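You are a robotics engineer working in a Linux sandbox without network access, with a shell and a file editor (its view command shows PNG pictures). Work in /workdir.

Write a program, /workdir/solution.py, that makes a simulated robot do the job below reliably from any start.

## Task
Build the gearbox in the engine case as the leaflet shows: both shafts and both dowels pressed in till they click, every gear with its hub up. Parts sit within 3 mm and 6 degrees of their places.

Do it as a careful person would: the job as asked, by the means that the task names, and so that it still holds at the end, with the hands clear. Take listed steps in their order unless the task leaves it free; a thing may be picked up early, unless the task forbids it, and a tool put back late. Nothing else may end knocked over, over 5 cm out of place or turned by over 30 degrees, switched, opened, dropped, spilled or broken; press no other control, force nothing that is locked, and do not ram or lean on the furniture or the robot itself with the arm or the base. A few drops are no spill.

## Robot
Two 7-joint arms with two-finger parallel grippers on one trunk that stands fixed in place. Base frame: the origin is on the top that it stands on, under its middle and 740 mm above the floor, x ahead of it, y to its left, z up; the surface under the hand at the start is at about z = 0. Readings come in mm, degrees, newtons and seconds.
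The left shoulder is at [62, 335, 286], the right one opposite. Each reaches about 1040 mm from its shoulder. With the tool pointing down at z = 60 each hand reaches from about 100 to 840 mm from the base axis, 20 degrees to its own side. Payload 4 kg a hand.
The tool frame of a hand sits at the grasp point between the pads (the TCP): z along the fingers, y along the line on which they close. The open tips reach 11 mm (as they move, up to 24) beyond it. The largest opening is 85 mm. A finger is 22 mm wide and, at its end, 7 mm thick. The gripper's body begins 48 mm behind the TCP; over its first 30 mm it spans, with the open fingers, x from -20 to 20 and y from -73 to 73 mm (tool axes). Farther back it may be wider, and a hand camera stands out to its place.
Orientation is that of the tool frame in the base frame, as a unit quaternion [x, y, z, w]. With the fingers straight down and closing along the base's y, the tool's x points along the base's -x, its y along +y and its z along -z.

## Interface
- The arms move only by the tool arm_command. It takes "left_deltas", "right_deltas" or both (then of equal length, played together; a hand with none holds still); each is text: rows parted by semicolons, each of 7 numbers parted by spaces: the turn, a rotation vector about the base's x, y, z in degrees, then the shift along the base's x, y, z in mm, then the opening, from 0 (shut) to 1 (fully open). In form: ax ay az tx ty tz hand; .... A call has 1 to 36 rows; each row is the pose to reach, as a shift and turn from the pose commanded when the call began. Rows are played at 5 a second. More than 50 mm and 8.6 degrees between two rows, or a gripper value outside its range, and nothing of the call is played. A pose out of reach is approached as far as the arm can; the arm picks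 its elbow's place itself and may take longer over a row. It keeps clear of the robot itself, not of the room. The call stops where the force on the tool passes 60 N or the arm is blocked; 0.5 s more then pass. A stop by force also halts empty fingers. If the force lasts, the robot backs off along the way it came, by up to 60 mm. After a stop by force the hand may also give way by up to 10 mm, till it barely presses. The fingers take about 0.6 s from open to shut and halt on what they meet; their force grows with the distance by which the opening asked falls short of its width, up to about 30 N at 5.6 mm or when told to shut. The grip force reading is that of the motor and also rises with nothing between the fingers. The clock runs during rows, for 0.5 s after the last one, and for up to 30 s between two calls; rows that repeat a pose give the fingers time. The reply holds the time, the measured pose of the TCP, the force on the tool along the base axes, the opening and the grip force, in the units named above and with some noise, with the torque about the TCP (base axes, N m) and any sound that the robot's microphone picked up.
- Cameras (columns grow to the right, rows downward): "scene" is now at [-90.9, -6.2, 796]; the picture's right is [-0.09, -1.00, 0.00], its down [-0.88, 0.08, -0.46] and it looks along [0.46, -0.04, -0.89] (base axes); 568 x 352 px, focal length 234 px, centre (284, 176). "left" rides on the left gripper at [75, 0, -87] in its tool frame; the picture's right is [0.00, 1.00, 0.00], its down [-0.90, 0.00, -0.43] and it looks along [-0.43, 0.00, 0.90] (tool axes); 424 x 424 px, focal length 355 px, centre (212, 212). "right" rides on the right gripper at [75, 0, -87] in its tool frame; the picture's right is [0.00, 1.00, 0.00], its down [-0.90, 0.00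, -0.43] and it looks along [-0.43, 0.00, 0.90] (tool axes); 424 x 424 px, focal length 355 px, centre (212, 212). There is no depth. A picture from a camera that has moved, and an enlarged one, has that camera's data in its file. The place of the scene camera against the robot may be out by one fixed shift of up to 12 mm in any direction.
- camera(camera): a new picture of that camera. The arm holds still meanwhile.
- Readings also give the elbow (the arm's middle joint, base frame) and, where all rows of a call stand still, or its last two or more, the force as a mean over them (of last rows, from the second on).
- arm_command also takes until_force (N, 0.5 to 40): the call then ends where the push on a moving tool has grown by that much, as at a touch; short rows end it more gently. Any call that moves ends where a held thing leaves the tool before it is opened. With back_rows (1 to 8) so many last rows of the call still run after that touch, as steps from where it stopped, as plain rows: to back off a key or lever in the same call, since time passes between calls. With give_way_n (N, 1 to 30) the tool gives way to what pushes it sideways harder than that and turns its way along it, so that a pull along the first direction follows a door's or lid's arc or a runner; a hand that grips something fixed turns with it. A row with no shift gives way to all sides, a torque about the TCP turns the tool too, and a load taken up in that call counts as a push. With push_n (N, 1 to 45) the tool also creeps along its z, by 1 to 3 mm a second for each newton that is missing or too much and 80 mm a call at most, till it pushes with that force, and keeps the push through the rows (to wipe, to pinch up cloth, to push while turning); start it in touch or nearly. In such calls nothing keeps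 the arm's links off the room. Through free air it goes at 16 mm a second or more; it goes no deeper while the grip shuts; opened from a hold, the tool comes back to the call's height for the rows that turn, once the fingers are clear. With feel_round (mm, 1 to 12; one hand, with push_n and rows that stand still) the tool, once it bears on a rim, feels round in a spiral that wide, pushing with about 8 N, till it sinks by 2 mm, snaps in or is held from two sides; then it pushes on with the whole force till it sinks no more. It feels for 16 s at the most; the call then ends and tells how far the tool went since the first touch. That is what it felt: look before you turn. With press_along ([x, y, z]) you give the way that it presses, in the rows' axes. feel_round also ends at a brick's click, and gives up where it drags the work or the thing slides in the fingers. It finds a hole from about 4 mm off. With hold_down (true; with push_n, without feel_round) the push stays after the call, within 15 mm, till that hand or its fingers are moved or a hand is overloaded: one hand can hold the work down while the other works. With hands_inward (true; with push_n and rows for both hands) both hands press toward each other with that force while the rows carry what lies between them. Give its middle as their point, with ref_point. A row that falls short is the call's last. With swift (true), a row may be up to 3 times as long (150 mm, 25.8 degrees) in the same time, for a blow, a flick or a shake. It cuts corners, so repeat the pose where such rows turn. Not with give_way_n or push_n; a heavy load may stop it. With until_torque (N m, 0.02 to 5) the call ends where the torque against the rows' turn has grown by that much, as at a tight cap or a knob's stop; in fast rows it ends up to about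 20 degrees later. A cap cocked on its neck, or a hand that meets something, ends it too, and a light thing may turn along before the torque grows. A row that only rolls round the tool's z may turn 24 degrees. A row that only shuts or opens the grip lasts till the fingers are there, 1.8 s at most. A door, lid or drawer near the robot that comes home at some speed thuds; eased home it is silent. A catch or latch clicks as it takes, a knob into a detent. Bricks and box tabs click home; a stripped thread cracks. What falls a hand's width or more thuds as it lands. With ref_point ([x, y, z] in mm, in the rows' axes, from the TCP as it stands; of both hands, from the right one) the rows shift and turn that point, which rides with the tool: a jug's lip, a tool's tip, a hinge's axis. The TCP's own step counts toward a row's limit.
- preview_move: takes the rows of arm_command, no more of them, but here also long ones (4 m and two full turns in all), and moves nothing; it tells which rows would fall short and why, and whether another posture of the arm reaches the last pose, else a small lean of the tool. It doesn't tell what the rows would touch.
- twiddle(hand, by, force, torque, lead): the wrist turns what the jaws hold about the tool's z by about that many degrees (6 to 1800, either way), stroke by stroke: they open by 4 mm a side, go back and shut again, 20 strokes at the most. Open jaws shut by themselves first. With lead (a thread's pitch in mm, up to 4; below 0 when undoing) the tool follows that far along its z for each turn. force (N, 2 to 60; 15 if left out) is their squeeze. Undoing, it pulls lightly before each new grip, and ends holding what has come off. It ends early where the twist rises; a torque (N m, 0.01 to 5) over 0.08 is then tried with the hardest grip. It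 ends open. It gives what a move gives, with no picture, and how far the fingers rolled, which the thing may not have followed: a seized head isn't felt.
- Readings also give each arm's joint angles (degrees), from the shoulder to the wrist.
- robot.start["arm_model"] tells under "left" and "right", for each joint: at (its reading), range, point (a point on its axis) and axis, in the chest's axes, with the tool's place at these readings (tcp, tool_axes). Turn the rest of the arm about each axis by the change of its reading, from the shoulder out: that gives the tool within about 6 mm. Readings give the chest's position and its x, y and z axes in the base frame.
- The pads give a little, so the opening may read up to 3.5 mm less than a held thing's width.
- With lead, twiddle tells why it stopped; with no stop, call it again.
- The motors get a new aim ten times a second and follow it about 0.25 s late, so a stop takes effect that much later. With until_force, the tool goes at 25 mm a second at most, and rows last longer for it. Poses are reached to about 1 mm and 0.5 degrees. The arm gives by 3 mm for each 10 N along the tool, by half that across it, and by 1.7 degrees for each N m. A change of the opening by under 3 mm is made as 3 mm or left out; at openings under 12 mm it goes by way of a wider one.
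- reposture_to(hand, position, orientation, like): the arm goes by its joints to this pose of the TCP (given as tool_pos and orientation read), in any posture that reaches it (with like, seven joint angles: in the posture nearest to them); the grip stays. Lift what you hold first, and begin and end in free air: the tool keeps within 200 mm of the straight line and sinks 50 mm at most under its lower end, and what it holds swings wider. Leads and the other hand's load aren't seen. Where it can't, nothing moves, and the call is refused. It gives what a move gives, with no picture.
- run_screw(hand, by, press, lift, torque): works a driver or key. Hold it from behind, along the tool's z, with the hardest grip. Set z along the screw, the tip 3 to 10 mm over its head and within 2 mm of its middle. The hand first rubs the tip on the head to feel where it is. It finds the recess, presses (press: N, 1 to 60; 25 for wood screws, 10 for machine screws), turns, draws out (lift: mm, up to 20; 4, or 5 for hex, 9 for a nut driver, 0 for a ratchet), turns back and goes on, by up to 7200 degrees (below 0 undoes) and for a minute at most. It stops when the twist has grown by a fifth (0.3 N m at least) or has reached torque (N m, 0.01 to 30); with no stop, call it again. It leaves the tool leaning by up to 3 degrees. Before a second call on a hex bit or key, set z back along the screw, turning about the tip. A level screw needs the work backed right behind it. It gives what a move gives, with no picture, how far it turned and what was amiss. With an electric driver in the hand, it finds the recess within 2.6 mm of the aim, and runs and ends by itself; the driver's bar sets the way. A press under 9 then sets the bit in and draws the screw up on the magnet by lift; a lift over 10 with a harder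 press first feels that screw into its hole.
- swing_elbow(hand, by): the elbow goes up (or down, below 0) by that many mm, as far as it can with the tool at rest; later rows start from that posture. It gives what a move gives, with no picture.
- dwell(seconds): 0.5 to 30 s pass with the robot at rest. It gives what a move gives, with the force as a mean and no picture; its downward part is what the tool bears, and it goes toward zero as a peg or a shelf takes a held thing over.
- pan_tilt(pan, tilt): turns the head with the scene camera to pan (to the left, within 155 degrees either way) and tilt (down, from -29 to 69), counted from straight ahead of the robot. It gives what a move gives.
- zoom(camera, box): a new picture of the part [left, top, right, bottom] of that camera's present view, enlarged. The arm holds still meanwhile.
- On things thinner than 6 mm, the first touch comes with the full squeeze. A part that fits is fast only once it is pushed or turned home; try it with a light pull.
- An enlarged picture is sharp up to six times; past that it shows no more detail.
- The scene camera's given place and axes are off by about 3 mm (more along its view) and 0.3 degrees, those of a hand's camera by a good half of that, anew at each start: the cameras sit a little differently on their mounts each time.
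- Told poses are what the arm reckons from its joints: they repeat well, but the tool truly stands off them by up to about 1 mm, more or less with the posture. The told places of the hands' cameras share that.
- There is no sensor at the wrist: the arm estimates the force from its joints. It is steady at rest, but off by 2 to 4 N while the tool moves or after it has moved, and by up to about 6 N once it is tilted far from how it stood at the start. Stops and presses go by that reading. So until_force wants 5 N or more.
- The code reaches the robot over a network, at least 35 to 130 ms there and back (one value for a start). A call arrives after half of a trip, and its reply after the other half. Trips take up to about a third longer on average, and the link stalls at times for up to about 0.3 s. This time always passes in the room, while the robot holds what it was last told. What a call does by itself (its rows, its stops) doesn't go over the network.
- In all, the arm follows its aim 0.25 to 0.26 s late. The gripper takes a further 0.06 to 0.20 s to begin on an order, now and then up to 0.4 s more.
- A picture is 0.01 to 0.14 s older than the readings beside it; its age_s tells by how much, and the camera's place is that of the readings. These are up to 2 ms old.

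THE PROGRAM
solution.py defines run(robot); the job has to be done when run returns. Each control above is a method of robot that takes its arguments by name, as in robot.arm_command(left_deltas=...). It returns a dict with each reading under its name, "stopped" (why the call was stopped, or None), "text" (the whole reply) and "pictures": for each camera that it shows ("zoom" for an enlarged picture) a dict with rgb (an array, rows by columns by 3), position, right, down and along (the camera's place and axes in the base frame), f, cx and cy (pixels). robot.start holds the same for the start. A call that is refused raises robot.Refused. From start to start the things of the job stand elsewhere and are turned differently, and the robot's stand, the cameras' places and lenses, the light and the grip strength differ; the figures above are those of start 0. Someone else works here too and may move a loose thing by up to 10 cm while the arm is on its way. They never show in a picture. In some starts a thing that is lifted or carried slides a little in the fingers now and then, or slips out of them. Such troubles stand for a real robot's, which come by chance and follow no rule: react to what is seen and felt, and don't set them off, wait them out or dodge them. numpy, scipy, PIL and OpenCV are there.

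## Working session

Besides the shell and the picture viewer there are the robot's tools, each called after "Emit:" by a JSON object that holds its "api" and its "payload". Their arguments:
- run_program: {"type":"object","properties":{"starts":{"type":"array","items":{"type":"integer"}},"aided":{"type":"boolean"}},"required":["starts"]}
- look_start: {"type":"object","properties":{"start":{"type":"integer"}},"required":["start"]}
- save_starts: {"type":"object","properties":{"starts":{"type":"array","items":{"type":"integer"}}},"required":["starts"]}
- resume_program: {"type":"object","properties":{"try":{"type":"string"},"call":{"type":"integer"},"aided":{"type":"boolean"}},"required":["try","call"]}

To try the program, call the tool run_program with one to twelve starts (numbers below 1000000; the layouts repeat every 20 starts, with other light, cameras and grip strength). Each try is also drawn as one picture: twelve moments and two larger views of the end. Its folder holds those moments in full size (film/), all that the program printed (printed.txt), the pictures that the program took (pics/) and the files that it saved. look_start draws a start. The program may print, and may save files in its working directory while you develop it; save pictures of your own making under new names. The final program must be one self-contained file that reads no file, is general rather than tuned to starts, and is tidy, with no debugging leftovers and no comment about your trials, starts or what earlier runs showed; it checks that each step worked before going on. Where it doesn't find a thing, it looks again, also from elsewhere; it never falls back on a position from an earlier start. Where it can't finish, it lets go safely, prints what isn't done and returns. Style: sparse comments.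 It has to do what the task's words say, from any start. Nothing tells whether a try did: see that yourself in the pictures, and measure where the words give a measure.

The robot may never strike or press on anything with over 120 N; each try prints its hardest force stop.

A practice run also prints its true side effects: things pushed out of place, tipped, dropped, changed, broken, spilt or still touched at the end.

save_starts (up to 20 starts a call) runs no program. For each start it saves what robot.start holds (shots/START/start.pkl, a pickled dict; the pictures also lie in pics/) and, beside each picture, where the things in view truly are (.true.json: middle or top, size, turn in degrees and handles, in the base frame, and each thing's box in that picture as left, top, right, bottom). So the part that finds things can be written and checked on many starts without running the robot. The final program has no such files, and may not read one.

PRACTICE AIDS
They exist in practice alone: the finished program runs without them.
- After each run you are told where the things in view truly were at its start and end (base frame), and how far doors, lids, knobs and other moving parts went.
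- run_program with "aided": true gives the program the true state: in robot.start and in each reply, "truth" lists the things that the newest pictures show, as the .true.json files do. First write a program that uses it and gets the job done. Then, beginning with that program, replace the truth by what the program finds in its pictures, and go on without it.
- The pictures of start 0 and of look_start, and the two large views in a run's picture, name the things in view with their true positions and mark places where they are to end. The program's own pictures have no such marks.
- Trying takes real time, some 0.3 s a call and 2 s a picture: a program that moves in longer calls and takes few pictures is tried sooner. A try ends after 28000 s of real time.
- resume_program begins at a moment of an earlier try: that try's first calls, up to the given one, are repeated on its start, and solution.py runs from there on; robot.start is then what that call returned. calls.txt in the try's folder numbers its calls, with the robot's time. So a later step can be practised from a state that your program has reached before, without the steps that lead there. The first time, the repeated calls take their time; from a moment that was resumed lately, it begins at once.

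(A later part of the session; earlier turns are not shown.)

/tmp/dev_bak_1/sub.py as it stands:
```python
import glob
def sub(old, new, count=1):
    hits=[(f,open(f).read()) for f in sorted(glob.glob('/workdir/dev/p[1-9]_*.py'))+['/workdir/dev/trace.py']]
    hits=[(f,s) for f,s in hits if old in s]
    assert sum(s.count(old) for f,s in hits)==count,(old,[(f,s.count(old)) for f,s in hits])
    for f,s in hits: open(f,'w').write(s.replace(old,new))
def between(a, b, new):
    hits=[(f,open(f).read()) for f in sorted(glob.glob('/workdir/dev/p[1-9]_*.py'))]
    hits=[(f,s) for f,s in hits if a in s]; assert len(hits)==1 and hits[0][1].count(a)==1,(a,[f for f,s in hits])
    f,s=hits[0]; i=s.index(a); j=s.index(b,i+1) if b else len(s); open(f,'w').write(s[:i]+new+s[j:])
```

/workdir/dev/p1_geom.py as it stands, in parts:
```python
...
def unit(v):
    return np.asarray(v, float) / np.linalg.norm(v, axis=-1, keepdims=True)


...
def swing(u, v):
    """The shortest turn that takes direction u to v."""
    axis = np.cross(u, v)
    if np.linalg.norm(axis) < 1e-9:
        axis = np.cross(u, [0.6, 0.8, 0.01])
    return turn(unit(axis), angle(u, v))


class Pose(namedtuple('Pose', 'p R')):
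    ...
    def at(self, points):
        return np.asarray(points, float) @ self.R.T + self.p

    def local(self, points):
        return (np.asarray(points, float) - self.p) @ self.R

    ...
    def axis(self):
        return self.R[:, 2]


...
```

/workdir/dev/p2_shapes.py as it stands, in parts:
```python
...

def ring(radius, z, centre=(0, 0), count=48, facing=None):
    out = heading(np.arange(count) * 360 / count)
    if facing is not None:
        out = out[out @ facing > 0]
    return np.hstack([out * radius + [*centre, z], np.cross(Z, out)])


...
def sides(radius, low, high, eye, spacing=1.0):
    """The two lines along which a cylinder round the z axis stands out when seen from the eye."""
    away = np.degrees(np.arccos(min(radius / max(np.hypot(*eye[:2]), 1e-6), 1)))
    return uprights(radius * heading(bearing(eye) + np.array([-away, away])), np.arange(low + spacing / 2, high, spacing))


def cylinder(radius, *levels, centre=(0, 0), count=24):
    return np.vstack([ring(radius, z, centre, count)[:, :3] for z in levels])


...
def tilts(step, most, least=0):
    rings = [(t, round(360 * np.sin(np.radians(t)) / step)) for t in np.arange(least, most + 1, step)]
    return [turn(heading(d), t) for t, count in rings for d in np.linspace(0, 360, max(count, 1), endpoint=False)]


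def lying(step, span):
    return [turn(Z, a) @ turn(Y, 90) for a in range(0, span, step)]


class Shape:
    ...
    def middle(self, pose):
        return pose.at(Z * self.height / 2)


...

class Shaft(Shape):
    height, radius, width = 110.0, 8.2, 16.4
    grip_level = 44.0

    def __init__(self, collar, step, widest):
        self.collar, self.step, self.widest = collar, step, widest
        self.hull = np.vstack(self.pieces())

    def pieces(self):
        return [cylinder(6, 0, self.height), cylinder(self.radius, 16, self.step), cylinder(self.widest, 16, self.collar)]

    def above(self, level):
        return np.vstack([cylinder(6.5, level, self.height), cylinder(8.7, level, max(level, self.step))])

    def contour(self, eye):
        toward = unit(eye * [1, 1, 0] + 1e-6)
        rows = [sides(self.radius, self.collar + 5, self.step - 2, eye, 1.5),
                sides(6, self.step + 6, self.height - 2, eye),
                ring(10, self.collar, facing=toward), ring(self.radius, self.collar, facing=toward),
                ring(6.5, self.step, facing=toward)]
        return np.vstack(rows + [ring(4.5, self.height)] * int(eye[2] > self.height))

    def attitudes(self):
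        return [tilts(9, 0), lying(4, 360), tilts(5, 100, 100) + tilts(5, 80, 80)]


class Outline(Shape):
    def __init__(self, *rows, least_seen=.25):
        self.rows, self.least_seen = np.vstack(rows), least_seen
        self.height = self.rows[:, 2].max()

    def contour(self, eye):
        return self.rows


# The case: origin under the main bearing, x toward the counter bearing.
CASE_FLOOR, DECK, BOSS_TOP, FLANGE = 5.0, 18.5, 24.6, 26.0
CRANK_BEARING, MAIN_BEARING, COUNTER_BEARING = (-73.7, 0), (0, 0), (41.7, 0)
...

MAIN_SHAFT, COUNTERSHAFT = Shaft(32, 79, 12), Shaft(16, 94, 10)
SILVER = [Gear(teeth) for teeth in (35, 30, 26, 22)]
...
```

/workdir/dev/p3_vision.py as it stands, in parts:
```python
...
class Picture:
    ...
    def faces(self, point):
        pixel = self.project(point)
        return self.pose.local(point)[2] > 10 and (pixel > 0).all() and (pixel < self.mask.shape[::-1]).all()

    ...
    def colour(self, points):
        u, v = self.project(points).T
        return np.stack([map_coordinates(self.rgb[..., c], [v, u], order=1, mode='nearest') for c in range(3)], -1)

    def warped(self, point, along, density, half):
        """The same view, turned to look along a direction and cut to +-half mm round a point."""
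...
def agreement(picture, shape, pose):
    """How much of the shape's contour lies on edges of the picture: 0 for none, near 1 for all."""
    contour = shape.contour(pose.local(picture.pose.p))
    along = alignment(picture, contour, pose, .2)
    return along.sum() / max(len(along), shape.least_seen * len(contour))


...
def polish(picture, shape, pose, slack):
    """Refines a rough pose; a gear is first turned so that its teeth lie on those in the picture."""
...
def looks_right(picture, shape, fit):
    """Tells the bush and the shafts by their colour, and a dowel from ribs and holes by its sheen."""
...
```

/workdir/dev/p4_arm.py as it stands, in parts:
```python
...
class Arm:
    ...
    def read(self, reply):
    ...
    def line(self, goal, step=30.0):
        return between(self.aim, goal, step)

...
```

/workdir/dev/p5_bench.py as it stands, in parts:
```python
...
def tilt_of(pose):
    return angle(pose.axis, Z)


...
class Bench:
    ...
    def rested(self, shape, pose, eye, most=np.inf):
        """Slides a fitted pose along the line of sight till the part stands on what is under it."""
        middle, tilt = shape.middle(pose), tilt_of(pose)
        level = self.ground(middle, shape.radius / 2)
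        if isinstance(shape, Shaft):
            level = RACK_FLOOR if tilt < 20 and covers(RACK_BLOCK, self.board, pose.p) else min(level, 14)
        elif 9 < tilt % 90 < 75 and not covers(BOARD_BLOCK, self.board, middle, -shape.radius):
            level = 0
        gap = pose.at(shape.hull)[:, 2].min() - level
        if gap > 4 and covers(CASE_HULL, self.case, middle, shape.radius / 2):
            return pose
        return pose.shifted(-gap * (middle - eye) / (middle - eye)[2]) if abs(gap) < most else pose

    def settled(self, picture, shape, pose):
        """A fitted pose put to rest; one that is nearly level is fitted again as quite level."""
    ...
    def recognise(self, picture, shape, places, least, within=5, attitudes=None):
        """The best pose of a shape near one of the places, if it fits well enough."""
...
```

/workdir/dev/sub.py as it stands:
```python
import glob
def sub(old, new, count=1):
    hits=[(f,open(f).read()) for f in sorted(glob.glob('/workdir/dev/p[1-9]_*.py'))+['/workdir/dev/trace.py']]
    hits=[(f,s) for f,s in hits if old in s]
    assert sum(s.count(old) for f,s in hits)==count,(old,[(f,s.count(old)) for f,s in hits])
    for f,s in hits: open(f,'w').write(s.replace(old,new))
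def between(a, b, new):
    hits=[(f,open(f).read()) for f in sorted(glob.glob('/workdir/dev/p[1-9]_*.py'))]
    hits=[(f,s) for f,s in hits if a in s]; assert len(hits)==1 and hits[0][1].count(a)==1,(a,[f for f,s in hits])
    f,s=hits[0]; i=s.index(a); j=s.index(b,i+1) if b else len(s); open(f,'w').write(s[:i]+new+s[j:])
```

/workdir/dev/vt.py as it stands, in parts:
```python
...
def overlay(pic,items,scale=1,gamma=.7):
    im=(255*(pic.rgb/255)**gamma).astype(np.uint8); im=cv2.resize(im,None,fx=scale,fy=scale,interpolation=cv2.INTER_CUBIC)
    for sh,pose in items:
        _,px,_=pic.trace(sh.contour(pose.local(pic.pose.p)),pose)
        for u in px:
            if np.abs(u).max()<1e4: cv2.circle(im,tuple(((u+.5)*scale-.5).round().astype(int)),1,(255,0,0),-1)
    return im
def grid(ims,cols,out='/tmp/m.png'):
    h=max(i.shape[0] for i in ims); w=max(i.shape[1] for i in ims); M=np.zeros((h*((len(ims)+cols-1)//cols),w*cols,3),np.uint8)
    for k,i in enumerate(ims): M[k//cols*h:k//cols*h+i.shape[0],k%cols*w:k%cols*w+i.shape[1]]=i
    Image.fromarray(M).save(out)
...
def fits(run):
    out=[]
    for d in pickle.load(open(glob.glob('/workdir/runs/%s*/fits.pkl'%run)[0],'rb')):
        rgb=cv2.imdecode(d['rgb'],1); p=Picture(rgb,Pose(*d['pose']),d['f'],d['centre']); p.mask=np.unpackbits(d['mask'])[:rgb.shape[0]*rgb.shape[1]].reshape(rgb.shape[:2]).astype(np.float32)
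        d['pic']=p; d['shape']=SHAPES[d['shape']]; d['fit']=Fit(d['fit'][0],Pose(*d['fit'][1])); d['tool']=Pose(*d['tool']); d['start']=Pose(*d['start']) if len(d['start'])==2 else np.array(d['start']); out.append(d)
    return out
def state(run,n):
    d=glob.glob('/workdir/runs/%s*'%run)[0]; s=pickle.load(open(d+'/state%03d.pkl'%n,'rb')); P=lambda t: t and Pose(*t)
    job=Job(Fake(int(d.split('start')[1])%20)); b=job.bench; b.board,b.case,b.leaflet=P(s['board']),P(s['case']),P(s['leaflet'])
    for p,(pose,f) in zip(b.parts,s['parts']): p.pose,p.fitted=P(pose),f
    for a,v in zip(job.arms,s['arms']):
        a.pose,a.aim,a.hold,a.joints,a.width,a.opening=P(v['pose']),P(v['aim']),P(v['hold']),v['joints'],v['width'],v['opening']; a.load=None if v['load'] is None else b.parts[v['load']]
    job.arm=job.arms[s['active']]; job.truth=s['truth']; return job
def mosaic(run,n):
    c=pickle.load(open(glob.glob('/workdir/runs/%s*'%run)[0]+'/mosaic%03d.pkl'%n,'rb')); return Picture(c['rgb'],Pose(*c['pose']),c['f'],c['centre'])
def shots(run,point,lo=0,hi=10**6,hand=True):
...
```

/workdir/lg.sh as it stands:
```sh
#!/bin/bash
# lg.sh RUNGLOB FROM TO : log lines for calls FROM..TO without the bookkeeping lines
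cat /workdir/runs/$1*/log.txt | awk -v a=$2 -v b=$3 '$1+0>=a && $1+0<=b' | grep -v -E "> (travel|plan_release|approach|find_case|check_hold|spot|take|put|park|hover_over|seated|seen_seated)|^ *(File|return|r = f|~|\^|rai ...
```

Emit:
{"api": "run_program", "payload": {"starts": [70,71,72,73,74,75], "aided": true}}

```text
start 70: the program ran to its end; ended at 410 s after 206 calls; force stops 0; side effects: none; picture: runs/027_start70/film.png
truly, at the start (base frame, mm): largest silver gear middle [194.0, 416.0, 14.0], turned -166.0 degrees; small black gear middle [366.0, -44.0, 20.0], turned 77.0 degrees; large silver gear middle [367.0, 342.0, 20.0], turned 32.0 degrees; middle black gear middle [177.0, -195.0, 8.0], turned -22.0 degrees; small silver gear middle [467.0, 8.0, 20.0], turned 98.0 degrees; large black gear middle [197.0, 84.0, 8.0], turned 83.0 degrees; smallest silver gear middle [183.0, 323.0, 8.0], turned -14.0 degrees; bronze bush middle [298.0, -233.0, 18.0], turned 85.0 degrees; black main shaft middle [440.0, -80.0, 71.0], turned -90.0 degrees; silver countershaft middle [440.0, -140.0, 71.0], turned -90.0 degrees; hollow dowel middle [416.0, 24.0, 19.0], turned -85.0 degrees; hollow dowel middle [507.0, 175.0, 5.0], turned -47.0 degrees; left engine case middle [321.0, 110.0, 27.0], turned -90.0 degrees; gearbox parts board middle [350.0, 110.0, 15.0], turned -90.0 degrees; orange shop t-shirt middle [408.0, 683.0, 44.0], its own corners (two of the hem, then the upper outer ends) [[400.0, 777.0, 3.0], [426.0, 673.0, 2.0], [279.0, 764.0, 12.0], [467.0, 752.0, 1.0]], the middle of its top edge [376.0, 573.0, 5.0], 12% lying open; gearbox leaflet middle [625.0, 110.0, 133.0], turned -90.0 degrees
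truly, at the end (base frame, mm): largest silver gear middle [194.0, 416.0, 14.0], turned -166.0 degrees; small black gear middle [366.0, -44.0, 20.0], turned 77.0 degrees; large silver gear middle [367.0, 342.0, 20.0], turned 32.0 degrees; middle black gear middle [177.0, -195.0, 8.0], turned -22.0 degrees; small silver gear middle [467.0, 8.0, 20.0], turned 98.0 degrees; large black gear middle [197.0, 84.0, 8.0], turned 83.0 degrees; smallest silver gear middle [183.0, 323.0, 8.0], turned -14.0 degrees; bronze bush middle [298.0, -233.0, 18.0], turned 85.0 degrees; black main shaft middle [470.0, -10.0, 36.0], turned 146.0 degrees; silver countershaft middle [440.0, -140.0, 71.0], turned -90.0 degrees; orange shop t-shirt middle [408.0, 683.0, 44.0], its own corners (two of the hem, then the upper outer ends) [[400.0, 777.0, 3.0], [426.0, 673.0, 2.0], [279.0, 764.0, 12.0], [467.0, 752.0, 1.0]], the middle of its top edge [376.0, 573.0, 5.0], 12% lying open; gearbox leaflet middle [625.0, 110.0, 133.0], turned -90.0 degrees
SystemError: too many troubles
fitted 0, 206 calls, sim 410 s, real 266 s ['48:drop black main sha', '48:dropped', '69:no way to take black main shaft', '87:black main shaft is not where it was', '108:black main shaft is not where it was', '206:black main shaft cannot be found']

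start 71: the program ran to its end; ended at 185 s after 103 calls; force stops 0; side effects: none; picture: runs/027_start71/film.png
truly, at the start (base frame, mm): largest silver gear middle [153.0, 183.0, 16.0], turned -11.0 degrees; small black gear middle [429.0, -122.0, 20.0], turned 14.0 degrees; large silver gear middle [418.0, 202.0, 20.0], turned -14.0 degrees; middle black gear middle [153.0, -327.0, 14.0], turned -57.0 degrees; small silver gear middle [295.0, 157.0, 20.0], turned -172.0 degrees; large black gear middle [148.0, 12.0, 14.0], turned -152.0 degrees; smallest silver gear middle [192.0, 294.0, 20.0], turned -18.0 degrees; bronze bush middle [439.0, -320.0, 12.0], turned -21.0 degrees; black main shaft middle [390.0, -230.0, 71.0], turned -90.0 degrees; silver countershaft middle [390.0, -290.0, 71.0], turned -90.0 degrees; hollow dowel middle [382.0, -190.0, 17.0], turned -30.0 degrees; gearbox leaflet middle [575.0, -40.0, 133.0], turned -90.0 degrees; gearbox parts board middle [300.0, -40.0, 15.0], turned -90.0 degrees; left engine case middle [271.0, -40.0, 27.0], turned -90.0 degrees; orange shop t-shirt middle [357.0, 533.0, 44.0], its own corners (two of the hem, then the upper outer ends) [[349.0, 627.0, 3.0], [376.0, 523.0, 2.0], [229.0, 614.0, 12.0], [417.0, 602.0, 1.0]], the middle of its top edge [326.0, 423.0, 5.0], 12% lying open
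truly, at the end (base frame, mm): largest silver gear middle [153.0, 183.0, 16.0], turned -11.0 degrees; small black gear middle [429.0, -122.0, 20.0], turned 14.0 degrees; large silver gear middle [418.0, 202.0, 20.0], turned -14.0 degrees; middle black gear middle [153.0, -327.0, 14.0], turned -57.0 degrees; small silver gear middle [295.0, 157.0, 20.0], turned -172.0 degrees; large black gear middle [148.0, 12.0, 14.0], turned -152.0 degrees; smallest silver gear middle [192.0, 294.0, 20.0], turned -18.0 degrees; black main shaft middle [352.0, -36.0, 39.0], turned 156.0 degrees; silver countershaft middle [390.0, -290.0, 71.0], turned -90.0 degrees; hollow dowel middle [382.0, -190.0, 17.0], turned -30.0 degrees; left engine case middle [271.0, -40.0, 27.0], turned -90.0 degrees; gearbox parts board middle [300.0, -40.0, 15.0], turned -90.0 degrees; gearbox leaflet middle [575.0, -40.0, 133.0], turned -90.0 degrees; orange shop t-shirt middle [357.0, 533.0, 44.0], its own corners (two of the hem, then the upper outer ends) [[349.0, 627.0, 3.0], [376.0, 523.0, 2.0], [229.0, 614.0, 12.0], [417.0, 602.0, 1.0]], the middle of its top edge [326.0, 423.0, 5.0], 12% lying open
SystemError: too many troubles
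fitted 0, 103 calls, sim 179 s, real 175 s ['39:drop black main sha', '39:dropped', '64:black main shaft is not where it was', '82:black main shaft is not where it was', '103:black main shaft is not where it was']

start 72: the program ran to its end; ended at 265 s after 144 calls; force stops 0; side effects: none; picture: runs/027_start72/film.png
truly, at the start (base frame, mm): largest silver gear middle [170.0, 128.0, 8.0], turned -23.0 degrees; small black gear middle [490.0, -194.0, 15.0], turned -40.0 degrees; large silver gear middle [346.0, 331.0, 15.0], turned 118.0 degrees; middle black gear middle [268.0, -300.0, 20.0], turned -122.0 degrees; small silver gear middle [486.0, 175.0, 18.0], turned 176.0 degrees; large black gear middle [177.0, -78.0, 8.0], turned 119.0 degrees; smallest silver gear middle [207.0, 262.0, 15.0], turned -177.0 degrees; bronze bush middle [416.0, -370.0, 18.0], turned 85.0 degrees; black main shaft middle [440.0, -230.0, 71.0], turned -90.0 degrees; silver countershaft middle [440.0, -290.0, 71.0], turned -90.0 degrees; hollow dowel middle [503.0, 22.0, 5.0], turned -165.0 degrees; left engine case middle [321.0, -40.0, 27.0], turned -90.0 degrees; gearbox parts board middle [350.0, -40.0, 15.0], turned -90.0 degrees; gearbox leaflet middle [628.0, -20.0, 133.0], turned -90.0 degrees
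truly, at the end (base frame, mm): largest silver gear middle [170.0, 128.0, 8.0], turned -23.0 degrees; small black gear middle [490.0, -194.0, 15.0], turned -40.0 degrees; large silver gear middle [346.0, 331.0, 15.0], turned 118.0 degrees; middle black gear middle [268.0, -300.0, 20.0], turned -122.0 degrees; small silver gear middle [486.0, 175.0, 18.0], turned 176.0 degrees; large black gear middle [177.0, -78.0, 8.0], turned 119.0 degrees; smallest silver gear middle [207.0, 262.0, 15.0], turned -177.0 degrees; bronze bush middle [416.0, -370.0, 18.0], turned 85.0 degrees; black main shaft middle [244.0, -410.0, 17.0], turned 38.0 degrees; silver countershaft middle [440.0, -290.0, 71.0], turned -90.0 degrees; hollow dowel middle [503.0, 22.0, 5.0], turned -165.0 degrees; orange shop t-shirt middle [407.0, 533.0, 44.0], its own corners (two of the hem, then the upper outer ends) [[399.0, 627.0, 3.0], [426.0, 523.0, 2.0], [279.0, 614.0, 12.0], [467.0, 602.0, 1.0]], the middle of its top edge [376.0, 423.0, 5.0], 12% lying open; gearbox leaflet middle [628.0, -20.0, 133.0], turned -90.0 degrees
SystemError: too many troubles
fitted 0, 144 calls, sim 264 s, real 209 s ['49:drop black main sha', '49:dropped', '69:black main shaft is not where it was', '144:black main shaft cannot be found']

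start 73: the program ran to its end; ended at 215 s after 120 calls; force stops 0; side effects: none; picture: runs/027_start73/film.png
truly, at the start (base frame, mm): largest silver gear middle [230.0, 222.0, 20.0], turned 82.0 degrees; small black gear middle [473.0, -137.0, 20.0], turned -143.0 degrees; large silver gear middle [432.0, 219.0, 20.0], turned 101.0 degrees; middle black gear middle [211.0, -322.0, 16.0], turned -54.0 degrees; small silver gear middle [434.0, 62.0, 21.0], turned 167.0 degrees; large black gear middle [174.0, -119.0, 8.0], turned 80.0 degrees; smallest silver gear middle [237.0, 294.0, 20.0], turned 159.0 degrees; bronze bush middle [297.0, -424.0, 6.0], turned 25.0 degrees; black main shaft middle [440.0, -230.0, 71.0], turned -90.0 degrees; silver countershaft middle [440.0, -290.0, 71.0], turned -90.0 degrees; hollow dowel middle [404.0, 117.0, 17.0], turned 135.0 degrees; hollow dowel middle [468.0, 119.0, 17.0], turned 177.0 degrees; left engine case middle [321.0, -40.0, 27.0], turned -90.0 degrees; gearbox parts board middle [350.0, -40.0, 15.0], turned -90.0 degrees; gearbox leaflet middle [628.0, -20.0, 133.0], turned -89.0 degrees
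truly, at the end (base frame, mm): largest silver gear middle [230.0, 222.0, 20.0], turned 82.0 degrees; small black gear middle [473.0, -137.0, 20.0], turned -143.0 degrees; large silver gear middle [432.0, 219.0, 20.0], turned 101.0 degrees; middle black gear middle [211.0, -322.0, 16.0], turned -54.0 degrees; small silver gear middle [434.0, 62.0, 21.0], turned 167.0 degrees; smallest silver gear middle [237.0, 294.0, 20.0], turned 159.0 degrees; bronze bush middle [297.0, -424.0, 6.0], turned 25.0 degrees; black main shaft middle [302.0, -36.0, 37.0], turned 84.0 degrees; silver countershaft middle [440.0, -290.0, 71.0], turned -90.0 degrees; hollow dowel middle [404.0, 117.0, 17.0], turned 134.0 degrees; hollow dowel middle [468.0, 119.0, 17.0], turned 177.0 degrees; left engine case middle [321.0, -40.0, 27.0], turned -90.0 degrees; gearbox parts board middle [350.0, -40.0, 15.0], turned -90.0 degrees; gearbox leaflet middle [628.0, -20.0, 133.0], turned -89.0 degrees
SystemError: too many troubles
fitted 0, 120 calls, sim 215 s, real 164 s ['37:drop black main sha', '37:dropped', '73:black main shaft is not between fingers', '96:black main shaft is not between fingers', '120:black main shaft is not between fingers']

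start 74: the program ran to its end; ended at 185 s after 112 calls; force stops 0; side effects: none; picture: runs/027_start74/film.png
truly, at the start (base frame, mm): largest silver gear middle [198.0, 143.0, 15.0], turned -63.0 degrees; small black gear middle [479.0, -144.0, 20.0], turned -23.0 degrees; large silver gear middle [308.0, 282.0, 20.0], turned 82.0 degrees; middle black gear middle [176.0, -304.0, 8.0], turned -49.0 degrees; small silver gear middle [456.0, 118.0, 20.0], turned 33.0 degrees; large black gear middle [238.0, -202.0, 20.0], turned -124.0 degrees; smallest silver gear middle [203.0, 254.0, 14.0], turned 128.0 degrees; bronze bush middle [301.0, -431.0, 6.0], turned 45.0 degrees; black main shaft middle [440.0, -230.0, 71.0], turned -90.0 degrees; silver countershaft middle [440.0, -290.0, 71.0], turned -90.0 degrees; hollow dowel middle [498.0, -192.0, 5.0], turned 151.0 degrees; hollow dowel middle [439.0, 49.0, 17.0], turned 139.0 degrees; left engine case middle [321.0, -40.0, 27.0], turned -90.0 degrees; gearbox parts board middle [350.0, -40.0, 15.0], turned -90.0 degrees; gearbox leaflet middle [629.0, -18.0, 133.0], turned -91.0 degrees
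truly, at the end (base frame, mm): largest silver gear middle [198.0, 143.0, 15.0], turned -64.0 degrees; small black gear middle [479.0, -144.0, 20.0], turned -24.0 degrees; large silver gear middle [308.0, 282.0, 20.0], turned 82.0 degrees; middle black gear middle [176.0, -304.0, 8.0], turned -49.0 degrees; small silver gear middle [456.0, 118.0, 20.0], turned 33.0 degrees; large black gear middle [238.0, -202.0, 20.0], turned -124.0 degrees; smallest silver gear middle [203.0, 254.0, 14.0], turned 128.0 degrees; bronze bush middle [301.0, -431.0, 6.0], turned 45.0 degrees; black main shaft middle [54.0, 21.0, 9.0], turned 35.0 degrees; silver countershaft middle [440.0, -290.0, 71.0], turned -90.0 degrees; hollow dowel middle [498.0, -192.0, 5.0], turned 151.0 degrees; hollow dowel middle [439.0, 49.0, 17.0], turned 139.0 degrees; orange shop t-shirt middle [408.0, 533.0, 44.0], its own corners (two of the hem, then the upper outer ends) [[400.0, 627.0, 3.0], [426.0, 523.0, 2.0], [279.0, 614.0, 12.0], [467.0, 602.0, 1.0]], the middle of its top edge [376.0, 423.0, 5.0], 12% lying open; gearbox leaflet middle [629.0, -18.0, 133.0], turned -91.0 degrees
SystemError: too many troubles
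fitted 0, 112 calls, sim 185 s, real 118 s ['40:drop black main sha', '40:dropped', '112:black main shaft cannot be found']

start 75: the program ran to its end; ended at 242 s after 140 calls; force stops 0; side effects: none; picture: runs/027_start75/film.png
truly, at the start (base frame, mm): largest silver gear middle [246.0, 279.0, 20.0], turned -178.0 degrees; small black gear middle [472.0, -74.0, 20.0], turned -35.0 degrees; large silver gear middle [371.0, 417.0, 18.0], turned 98.0 degrees; middle black gear middle [256.0, -263.0, 20.0], turned -176.0 degrees; small silver gear middle [487.0, 148.0, 17.0], turned 16.0 degrees; large black gear middle [205.0, -13.0, 15.0], turned 164.0 degrees; smallest silver gear middle [204.0, 186.0, 14.0], turned 57.0 degrees; bronze bush middle [394.0, -201.0, 18.0], turned -164.0 degrees; black main shaft middle [440.0, -130.0, 71.0], turned -90.0 degrees; silver countershaft middle [440.0, -190.0, 71.0], turned -90.0 degrees; hollow dowel middle [489.0, 16.0, 5.0], turned -162.0 degrees; hollow dowel middle [341.0, 201.0, 18.0], turned -1.0 degrees; left engine case middle [321.0, 60.0, 27.0], turned -90.0 degrees; gearbox parts board middle [350.0, 60.0, 15.0], turned -90.0 degrees; gearbox leaflet middle [625.0, 60.0, 133.0], turned -90.0 degrees
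truly, at the end (base frame, mm): largest silver gear middle [246.0, 279.0, 20.0], turned -178.0 degrees; small black gear middle [472.0, -74.0, 20.0], turned -35.0 degrees; large silver gear middle [371.0, 417.0, 18.0], turned 98.0 degrees; middle black gear middle [256.0, -263.0, 20.0], turned -176.0 degrees; small silver gear middle [487.0, 148.0, 17.0], turned 16.0 degrees; large black gear middle [205.0, -13.0, 15.0], turned 164.0 degrees; smallest silver gear middle [195.0, 184.0, 8.0], turned 54.0 degrees; bronze bush middle [394.0, -201.0, 18.0], turned -164.0 degrees; black main shaft middle [216.0, 176.0, 20.0], turned 4.0 degrees; silver countershaft middle [440.0, -190.0, 71.0], turned -90.0 degrees; hollow dowel middle [489.0, 16.0, 5.0], turned -162.0 degrees; hollow dowel middle [341.0, 201.0, 18.0], turned -1.0 degrees; orange shop t-shirt middle [407.0, 633.0, 44.0], its own corners (two of the hem, then the upper outer ends) [[399.0, 727.0, 3.0], [426.0, 623.0, 2.0], [279.0, 714.0, 12.0], [467.0, 702.0, 1.0]], the middle of its top edge [375.0, 523.0, 5.0], 12% lying open; gearbox leaflet middle [625.0, 60.0, 133.0], turned -90.0 degrees
SystemError: too many troubles
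fitted 0, 140 calls, sim 242 s, real 193 s ['42:drop black main sha', '42:dropped', '63:black main shaft is not where it was', '140:black main shaft cannot be found']
```

```bash
cd /workdir; cat > /tmp/e7.py <<'E'
exec(open('/workdir/dev/vt.py').read())
ims=[]
for s,c in ((70,[470,-10,36]),(71,[352,-36,39]),(72,[244,-410,17]),(73,[302,-36,37]),(74,[54,21,9]),(75,[216,176,20])):
    run='027_start%d'%s; c=np.array(c,float); ms=sorted(glob.glob('runs/%s/mosaic*'%run)); m=mosaic(run,int(ms[1][-7:-4])); v=m.warped(c,unit(c-m.pose.p),1.8,70); ims.append(overlay(v,[]))
    F=[d for d in fits(run) if d['shape'] is MAIN_SHAFT and d['n']>50 and d['where']=='examine']
    by={}
    for d in F:
        if d['n'] not in by or d['fit'].score>by[d['n']]['fit'].score: by[d['n']]=d
    L=[d for d in by.values() if d['pic'].faces(c)][:2]
    for d in L:
        p=d['pic']; v=p.warped(c,unit(c-p.pose.p),1.8,70); im=overlay(v,[]); im=(im*.4+.6*overlay(v,[(MAIN_SHAFT,d['fit'].pose)])).astype(np.uint8); cv2.putText(im,'%d:%d %.2f t%.0f %s'%(s,d['n'],d['fit'].score,tilt_of(d['fit'].pose),looks_right(p,MAIN_SHAFT,d['fit'])),(3,14),0,.5,(255,255,0),1); ims.append(im)
    ims+=[ims[-1]*0]*(2-len(L))
grid(ims,6)
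E
python3 /tmp/e7.py; for s in 72 73; do ./lg.sh 027_start$s 45 75 170 | grep -v "rep \|> " | head -40; echo; done
```

```text
 45 104.8 . arm r [ 440. -229.7 220.6] az75 t0.3 F [ 1. 1.7 -1.7] w 16.8 
 47 110.0 . arm r [ 252.3 -364.5 147.2] az85 t15.0 F [ 0. 0.7 -1.3] w 16.8 
 48 111.1 . arm r [ 252.6 -364.6 147.3] az85 t15.0 F [0.5 1.1 0.9] w 32.1 
 49 112.2 . arm r [ 252.6 -364.6 147.4] az85 t15.0 F [0.4 1.1 0.9] w 32.1 
 49 112.2 DROPPED black main shaft [304.1 -71.5 133.3] TROUBLE the black main shaft slipped out
 49 112.2 TROUBLE dropped
 50 113.4 . arm r [ 252.6 -364.6 147.3] az85 t15.0 F [0.4 1. 1. ] w 42.0 
 53 120.5 . arm r [ 149.9 -474.9 280.1] az-20 t0.2 F [-0.1 -0.4 -0.7] w 42.0 
 62 130.8 . arm r [ 238.4 -366. 252.1] az60 t0.2 F [-1. -0.3 -0.2] w 85.3 
 63 130.8 ~ find 0.59 [ 247.3 -397.7 22.1] moved [ -9.5 -33. 4.1] tilt 91.2
 63 130.8 ~ polish 0.63 [ 246.7 -400.6 10.8] moved [ 0.4 0.3 -0.7] tilt 90.6
 63 130.8 ~ find 0.54 [ 250.4 -389.2 50.3] moved [ 4.7 -36.1 7.8] tilt 97.0
 63 130.8 ~ polish 0.55 [ 248.2 -395.5 31.8] moved [0.1 1.6 7.1] tilt 90.3
 63 130.8 ~ find 0.47 [ 250.7 -383.3 77.3] moved [ 16. -41.7 10.3] tilt 93.7
 63 130.8 ~ polish 0.55 [ 247.9 -396.6 32.2] moved [2.5 4. 9.7] tilt 84.8
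 63 130.8 ~ refine 0.62 [ 246.8 -400.4 12. ] moved [ 0. -0.2 -0. ] tilt 90.0
 63 130.8 = True TRUE [244.0, -410.0, 17.0] t102 err [ 2.8 9.6 -5. ]
 63 130.8 black main shaft (array([ 246.8, -400.4, 12. ]), 90)
 63 130.8 silver countershaft (array([ 438. , -288.8, 71.1]), 1)
 63 130.8 largest silver gear (array([170.7, 129.7, 8.2]), 0)
 63 130.8 large silver gear (array([348.1, 332.4, 14.5]), 15)
 63 130.8 small black gear (array([493.6, 173. , 15.5]), 39)
 63 130.8 small silver gear (array([487.5, 175.3, 16.9]), 25)
 63 130.8 middle black gear (array([ 266.7, -298.3, 20.1]), 0)
 63 130.8 smallest silver gear (array([208.3, 263.9, 14.7]), 23)
 63 130.8 large black gear (array([176.7, -76.1, 8.1]), 0)
 63 130.8 bronze bush (array([ 414.3, -368.7, 18.2]), 3)
 63 130.8 first dowel (array([503.6, 22.3, 5.8]), 94)
 63 130.8 second dowel (array([ 292.1, -185.3, 17.1]), 91)
 63 130.8 case [325.4 -60.5 14. ] scene [-1.7 0.8 -4.1] lens [array([ 76.3, 1.4, -90.4]), array([ 75.7, -0.1, -88. ])]
 67 147.5 . arm r [ 250.8 -385.3 222.1] az255 t0.1 F [ 0.2 -0.2 2.2] w 50.0 
 68 147.5 ~ find 0.53 [ 245.6 -409.3 11.4] moved [-1.3 -8.9 -0.6] tilt 90.1
 68 147.5 ~ polish 0.51 [ 245.2 -410. 15.6] moved [-0.3 -0.6 3.7] tilt 90.7
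 68 147.5 ~ find 0.51 [ 230. -370.5 35.4] moved [-16.3 31.8 13.6] tilt 73.3
 68 147.5 ~ polish 0.51 [ 230.1 -370.9 37.5] moved [ 0.1 -0.6 2.9] tilt 72.2
 68 147.5 ~ find 0.54 [ 245.4 -409.9 13.7] moved [ -1.9 -11.4 11.5] tilt 89.2
 68 147.5 ~ polish 0.53 [ 245.3 -409.9 15. ] moved [-0.2 -0.2 2.5] tilt 91.5
 68 147.5 = False 
 69 147.5 ~ find 0.00 [ 443.9 -228.7 75.2] moved [4.4 0.4 4.2] tilt 0.0
 69 147.5 ~ polish 0.00 [ 447.6 -224.7 71. ] moved [0. 0. 0.] tilt 0.0

 45 74.8 . arm r [ 150.1 -474.6 279.6] az-20 t0.2 F [ 2. 0.1 -0.9] w 42.1 
 55 86.0 . arm r [293.7 -46.3 259.7] az135 t0.3 F [ 1.9 -3.6 -0.8] w 85.3 
 56 86.0 ~ find 0.70 [301.9 -33.2 35.6] moved [ 5.8 3.8 10.6] tilt 81.9
 56 86.0 ~ polish 0.66 [301.9 -33.3 35.2] moved [ 0.1 -0.1 -0.4] tilt 85.2
 56 86.0 ~ find 0.42 [243.5 -8.7 42.2] moved [-40.1 26.9 -7.3] tilt 97.1
 56 86.0 ~ polish 0.36 [243.4 -9.2 33. ] moved [-0.3 0.2 6.2] tilt 91.7
 56 86.0 ~ find 0.50 [273.1 -47.9 72.5] moved [ 1.8 -13.5 -1.5] tilt 104.6
 56 86.0 ~ polish 0.51 [273.2 -47.7 71.5] moved [ 0.2 0.2 -1. ] tilt 105.1
 56 86.0 = False 
 58 92.4 . arm r [344.4 -34.8 259.5] az135 t0.1 F [ 1.9 -0.4 0.1] w 85.3 
 59 92.4 ~ find 0.49 [333.5 -31.9 24.6] moved [-14. -7.2 -0.4] tilt 90.0
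 59 92.4 ~ polish 0.48 [333.4 -31.8 25.3] moved [ 0.1 -0.1 -0.7] tilt 90.9
 59 92.4 ~ find 0.53 [348.4 -22.7 49.8] moved [14.9 1.1 0.3] tilt 101.3
 59 92.4 ~ polish 0.53 [348. -21.6 50.1] moved [-0.4 1.1 0.3] tilt 99.4
 59 92.4 ~ find 0.49 [342.3 -30.2 71.5] moved [22.8 -7.3 -2.5] tilt 105.4
 59 92.4 ~ polish 0.50 [342.5 -30.4 70.9] moved [ 0.2 -0.2 -0.6] tilt 105.6
 59 92.4 = True TRUE [301.0, -34.0, 37.0] t78 err [47. 12.4 13.1]
 59 92.4 black main shaft (array([348. , -21.6, 50.1]), 99)
 59 92.4 silver countershaft (array([ 438.2, -289.3, 71.1]), 1)
 59 92.4 largest silver gear (array([230.3, 222.9, 20.7]), 1)
 59 92.4 large silver gear (array([432.4, 219.2, 20.2]), 1)
 59 92.4 small black gear (array([ 472. , -136.6, 20.3]), 1)
 59 92.4 small silver gear (array([434.3, 62.3, 21.1]), 3)
 59 92.4 middle black gear (array([ 209.7, -320.9, 15.6]), 28)
 59 92.4 smallest silver gear (array([237.7, 294.9, 20.6]), 2)
 59 92.4 large black gear (array([ 173.4, -117.6, 8.1]), 0)
 59 92.4 bronze bush (array([ 295.3, -423.1, 6. ]), 2)
 59 92.4 first dowel (array([470. , 119.4, 17.8]), 86)
 59 92.4 second dowel (array([403.7, 117. , 17.3]), 92)
 59 92.4 case [325.1 -60.9 14. ] scene [-0.5 4.6 -5.6] lens [array([ 75.2, 2. , -88.9]), array([ 74.1, -1.5, -87. ])]
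 62 104.6 . arm r [ 150. -475.3 279.9] az-20 t0.3 F [ 3.1 -1.6 -0.7] w 85.3 
 66 116.8 . arm l [362.6 -17.2 260.1] az195 t0.3 F [ 0. -1.6 0.7] w 50.5 
 67 116.8 ~ find 0.62 [349.2 -29.6 45.1] moved [ 1.2 -7.9 -5. ] tilt 104.4
 67 116.8 ~ polish 0.61 [349.2 -29.5 45.3] moved [-0. 0.1 0.3] tilt 104.5
 67 116.8 ~ find 0.53 [346.5 -29.6 67.5] moved [ 0.4 -7.5 7.6] tilt 97.1
 67 116.8 ~ polish 0.54 [346.4 -29.4 68.3] moved [-0.2 0.2 0.7] tilt 97.7
 67 116.8 ~ find 0.57 [347.6 -29.3 46.5] moved [-2.3 -8.1 6.2] tilt 90.8
 67 116.8 ~ polish 0.29 [347.4 -29.2 47.1] moved [-0.2 0.1 0.6] tilt 89.7
 67 116.8 = True TRUE [301.0, -34.0, 37.0] t78 err [48.2 4.5 8.3]
 69 127.5 . arm l [318.6 -39.4 129.3] az188 t50.6 F [0.3 0.5 0.5] w 30.5 
```

View /tmp/m.png

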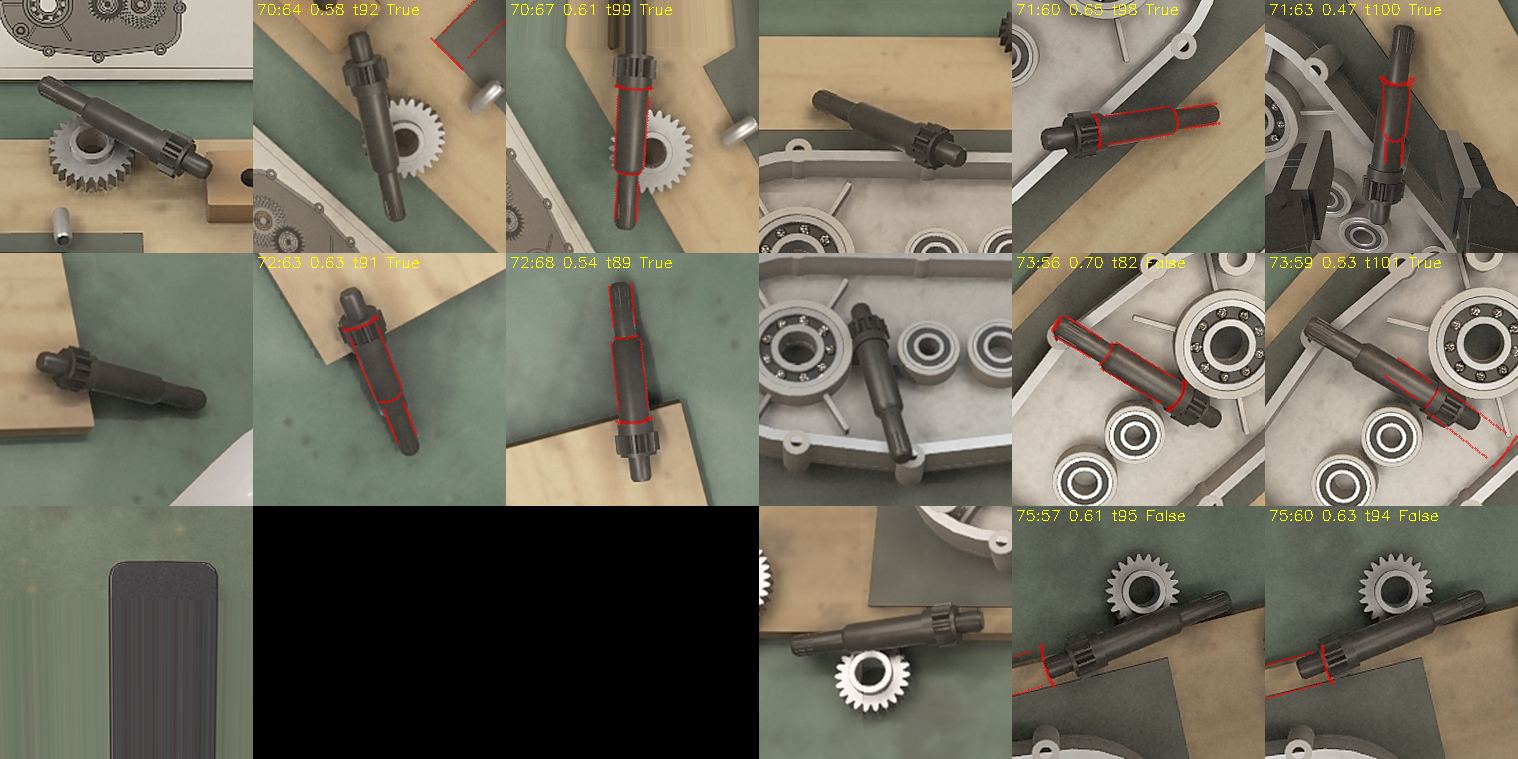

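```bash
cd /workdir; cat > /tmp/e8.py <<'E'
exec(open('/workdir/dev/vt.py').read())
ims=[]
def unroll(p,pose,lab):
    eye=pose.local(p.pose.p); s=unit(np.cross(Z,eye)); zz,yy=np.meshgrid(np.arange(-6,118,.1),np.arange(-16,16,.1))
    P=pose.at(zz[...,None]*Z+yy[...,None]*s); im=p.colour(P.reshape(-1,3)).reshape(*zz.shape,3); im=(255*(im/255)**.5).astype(np.uint8)
    for z in range(0,111,10): cv2.line(im,(60+z*10,0),(60+z*10,20),(255,0,0),1); cv2.putText(im,str(z),(62+z*10,30),0,.4,(255,0,0),1)
    for y in (-12,-10,-8,-6,6,8,10,12): cv2.line(im,(0,160+y*10),(25,160+y*10),(255,0,0),1)
    print(lab,unit(eye-55*Z)); ims.append(im)
d=max([d for d in fits('027_start72') if d['n']==68],key=lambda d:d['fit'].score); po=d['fit'].pose; c=np.array([244,-410,17.]); ax=unit(po.axis*[1,1,0])*np.sin(np.radians(102))+Z*np.cos(np.radians(102))
unroll(d['pic'],Pose(c-55*ax,swing(Z,ax)),'main')
d=max([d for d in fits('027_start73') if d['n']==56],key=lambda d:d['fit'].score); unroll(d['pic'],d['fit'].pose,'main')
for n,p in shots('026_start67',np.array([345,-228,67.]),93,93):
    f=polish(p,COUNTERSHAFT,Pose(np.array([345,-228,12.]),np.eye(3)),[2,2,.1,.1,.1,1]); unroll(p,f.pose,'counter')
grid(ims,1)
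E
python3 /tmp/e8.py
```

```text
main [ 0.14  0.99 -0.04]
main [0.88 0.38 0.3 ]
counter [-0.32  0.52  0.79]
```

View /tmp/m.png

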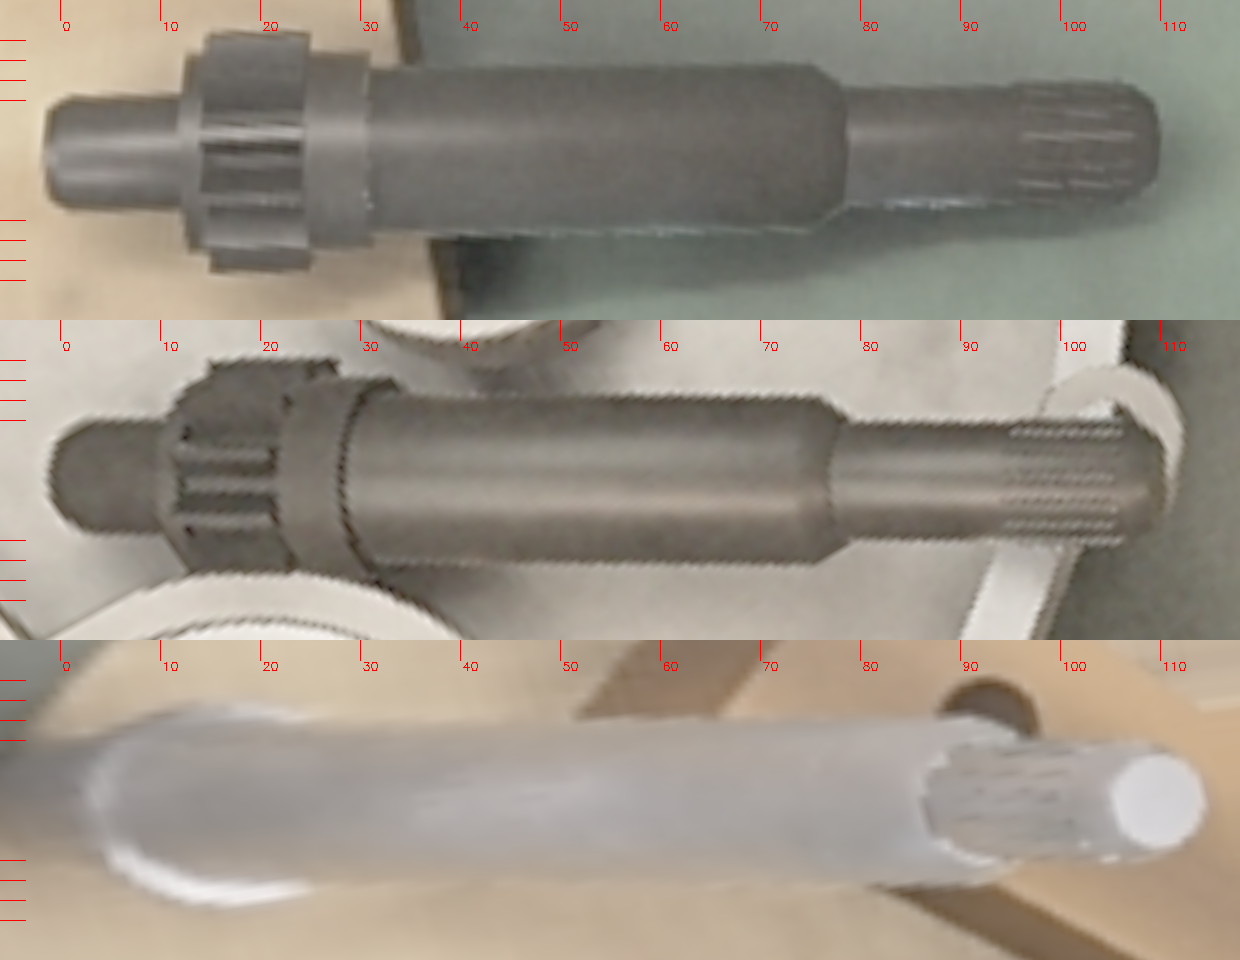

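```bash
cd /workdir; cat > /tmp/ed5.py <<'E'
exec(open('/workdir/dev/sub.py').read())
between("class Shaft(Shape):","class Outline(Shape):",'''class Shaft(Shape):
    height, radius, width = 110.0, 8.2, 16.4
    grip_level = 44.0

    def __init__(self, journal, collar, step, widest):
        self.journal, self.collar, self.step, self.widest = journal, collar, step, widest
        self.hull = np.vstack(self.pieces())

    def pieces(self):
        return [cylinder(6, 0, self.height), cylinder(self.radius, 16, self.step), cylinder(self.widest, 14, self.collar)]

    def above(self, level):
        return np.vstack([cylinder(6.5, level, self.height), cylinder(8.7, level, max(level, self.step))])

    def contour(self, eye):
        toward = unit(eye * [1, 1, 0] + 1e-6)
        if unit(eye - Z * self.height / 2)[2] < .65:
            return self.side_view(eye, toward)
        rows = [sides(self.radius, self.collar + 5, self.step - 2, eye, 1.5),
                sides(6, self.step + 6, self.height - 2, eye),
                ring(10, self.collar, facing=toward), ring(self.radius, self.collar, facing=toward),
                ring(6.5, self.step, facing=toward)]
        return np.vstack(rows + [ring(4.5, self.height)] * int(eye[2] > self.height))

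    def side_view(self, eye, toward):
        sections = [(self.journal, 2, 12), (self.widest, 16, min(self.collar, 26)), (10, 27, self.collar),
                    (self.radius, self.collar + 2, self.step - 3), (6, self.step + 2, self.height - 2)]
        edges = [(self.journal - 1.3, 0, eye[2] < 0), (10, 13.5, False), (10, self.collar, False),
                 (4.5, self.height, eye[2] > self.height)]
        arcs = [ring(radius, z, facing=-toward if open_end else toward, least=.4) for radius, z, open_end in edges]
        return np.vstack([sides(*section, eye) for section in sections] + arcs)

    def attitudes(self):
        return [tilts(9, 0), lying(4, 360), *(tilts(4, tilt, tilt) for tilt in (60, 75, 105))]


''')
sub("def ring(radius, z, centre=(0, 0), count=48, facing=None):","def ring(radius, z, centre=(0, 0), count=48, facing=None, least=0):")
sub("out[out @ facing > 0]","out[out @ facing > least]")
sub("Shaft(32, 79, 12), Shaft(16, 94, 10)","Shaft(5.8, 32, 79, 12), Shaft(7.3, 16, 94, 10)")
sub("    if isinstance(shape, Shaft):\n        own, usual","    if isinstance(shape, Shaft) and pose.axis[2] > .97:\n        own, usual")
E
python3 /tmp/ed5.py; cat > /tmp/e9.py <<'E'
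exec(open('/workdir/dev/vt.py').read())
ims=[]
for s,c in ((70,[470,-10,36]),(71,[352,-36,39]),(72,[244,-410,17]),(73,[302,-36,37]),(75,[216,176,20])):
    run='027_start%d'%s; c=np.array(c,float); st=sorted(glob.glob('runs/%s/state*'%run)); job=state(run,int(st[1][-7:-4])); b=job.bench
    by={}
    for d in fits(run):
        if d['shape'] is MAIN_SHAFT and d['n']>50 and d['where']=='examine' and d['fn']=='find': by.setdefault(d['n'],[]).append(d)
    L=[ds for ds in by.values() if ds[0]['pic'].faces(c)][:4]
    for ds in L:
        p=ds[0]['pic']; t0=time.time(); pose=b.recognise(p,MAIN_SHAFT,[d['start'] for d in ds],.4,50)
        tr=[t for t in ds[0]['truth'] if t['name']=='black main shaft']
        if pose is None: print(s,ds[0]['n'],None); continue
        sc=agreement(p,MAIN_SHAFT,pose); p2=b.settled(p,MAIN_SHAFT,pose)
        print(s,ds[0]['n'],'%.2f'%sc,tr and (MAIN_SHAFT.middle(pose)-tr[0]['centre'],MAIN_SHAFT.middle(p2)-tr[0]['centre'],tr[0]['tilt']),'t%.0f'%tilt_of(pose),'%.1fs'%(time.time()-t0))
        v=p.warped(c,unit(c-p.pose.p),1.8,70); im=overlay(v,[]); im=(im*.4+.6*overlay(v,[(MAIN_SHAFT,pose)])).astype(np.uint8); cv2.putText(im,'%d:%d %.2f t%.0f'%(s,ds[0]['n'],sc,tilt_of(pose)),(3,14),0,.5,(255,255,0),1); ims.append(im)
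grid(ims,6)
E
python3 /tmp/e9.py
```

```text
70 64 0.82 (array([ 3.5 ,  2.85, -6.09]), array([  4.21,   3.34, -12.  ]), 89) t87 2.1s
70 67 0.74 (array([ 2.53,  2.89, -7.22]), array([  2.47,   2.86, -11.99]), 89) t88 2.1s
70 69 0.82 (array([ 1.85,  1.93, -2.85]), array([  2.18,   2.62, -12.  ]), 89) t87 2.8s
70 86 0.83 (array([ 2.21,  1.39, -2.79]), array([  2.81,   1.5 , -12.  ]), 89) t87 2.7s
71 60 0.80 (array([-0.39, -0.26, -1.88]), array([-0.39, -0.26, -1.88]), 114) t114 4.7s
71 63 0.81 (array([-0.82, -0.34,  0.03]), array([-0.82, -0.34,  0.03]), 114) t115 6.3s
71 79 0.80 (array([-0.92, -0.5 , -1.33]), array([-0.92, -0.5 , -1.33]), 114) t114 4.7s
71 81 0.82 (array([-1.11, -0.3 ,  0.55]), array([-1.11, -0.3 ,  0.55]), 114) t115 5.5s
72 63 0.79 (array([1.9 , 0.06, 0.61]), array([1.89, 0.04, 0.56]), 102) t102 2.2s
72 68 0.80 (array([1.27, 0.59, 0.23]), array([1.22, 0.39, 1.38]), 102) t103 2.8s
72 83 0.77 (array([1.63, 0.99, 2.6 ]), array([1.5 , 0.49, 1.12]), 102) t103 2.3s
72 86 0.84 (array([ 1.7 , -0.46, -1.2 ]), array([ 1.82, -0.37,  0.25]), 102) t102 2.3s
73 56 0.82 (array([ 0.81,  0.56, -2.19]), array([ 1.21,  0.31, -4.19]), 78) t80 2.3s
73 59 0.83 (array([ 0.46,  0.86, -0.2 ]), array([ 0.46,  0.86, -0.2 ]), 78) t79 2.3s
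73 67 0.85 (array([ 0.6 , -2.22, -3.65]), array([ 0.61, -2.22, -3.76]), 78) t80 2.7s
73 91 0.83 (array([-0.76, -0.28, -0.85]), array([-0.76, -0.28, -0.85]), 78) t79 2.7s
75 57 0.77 (array([0.31, 0.61, 1.32]), array([0.31, 0.61, 1.32]), 95) t97 2.1s
75 60 0.77 (array([0.24, 0.41, 1.82]), array([0.24, 0.41, 1.82]), 95) t97 2.1s
75 62 0.45 (array([  1.17, -44.03,   7.48]), array([  1.17, -44.03,   7.48]), 95) t74 7.7s
75 78 0.76 (array([0.23, 0.38, 1.75]), array([0.23, 0.38, 1.75]), 95) t97 2.3s
```

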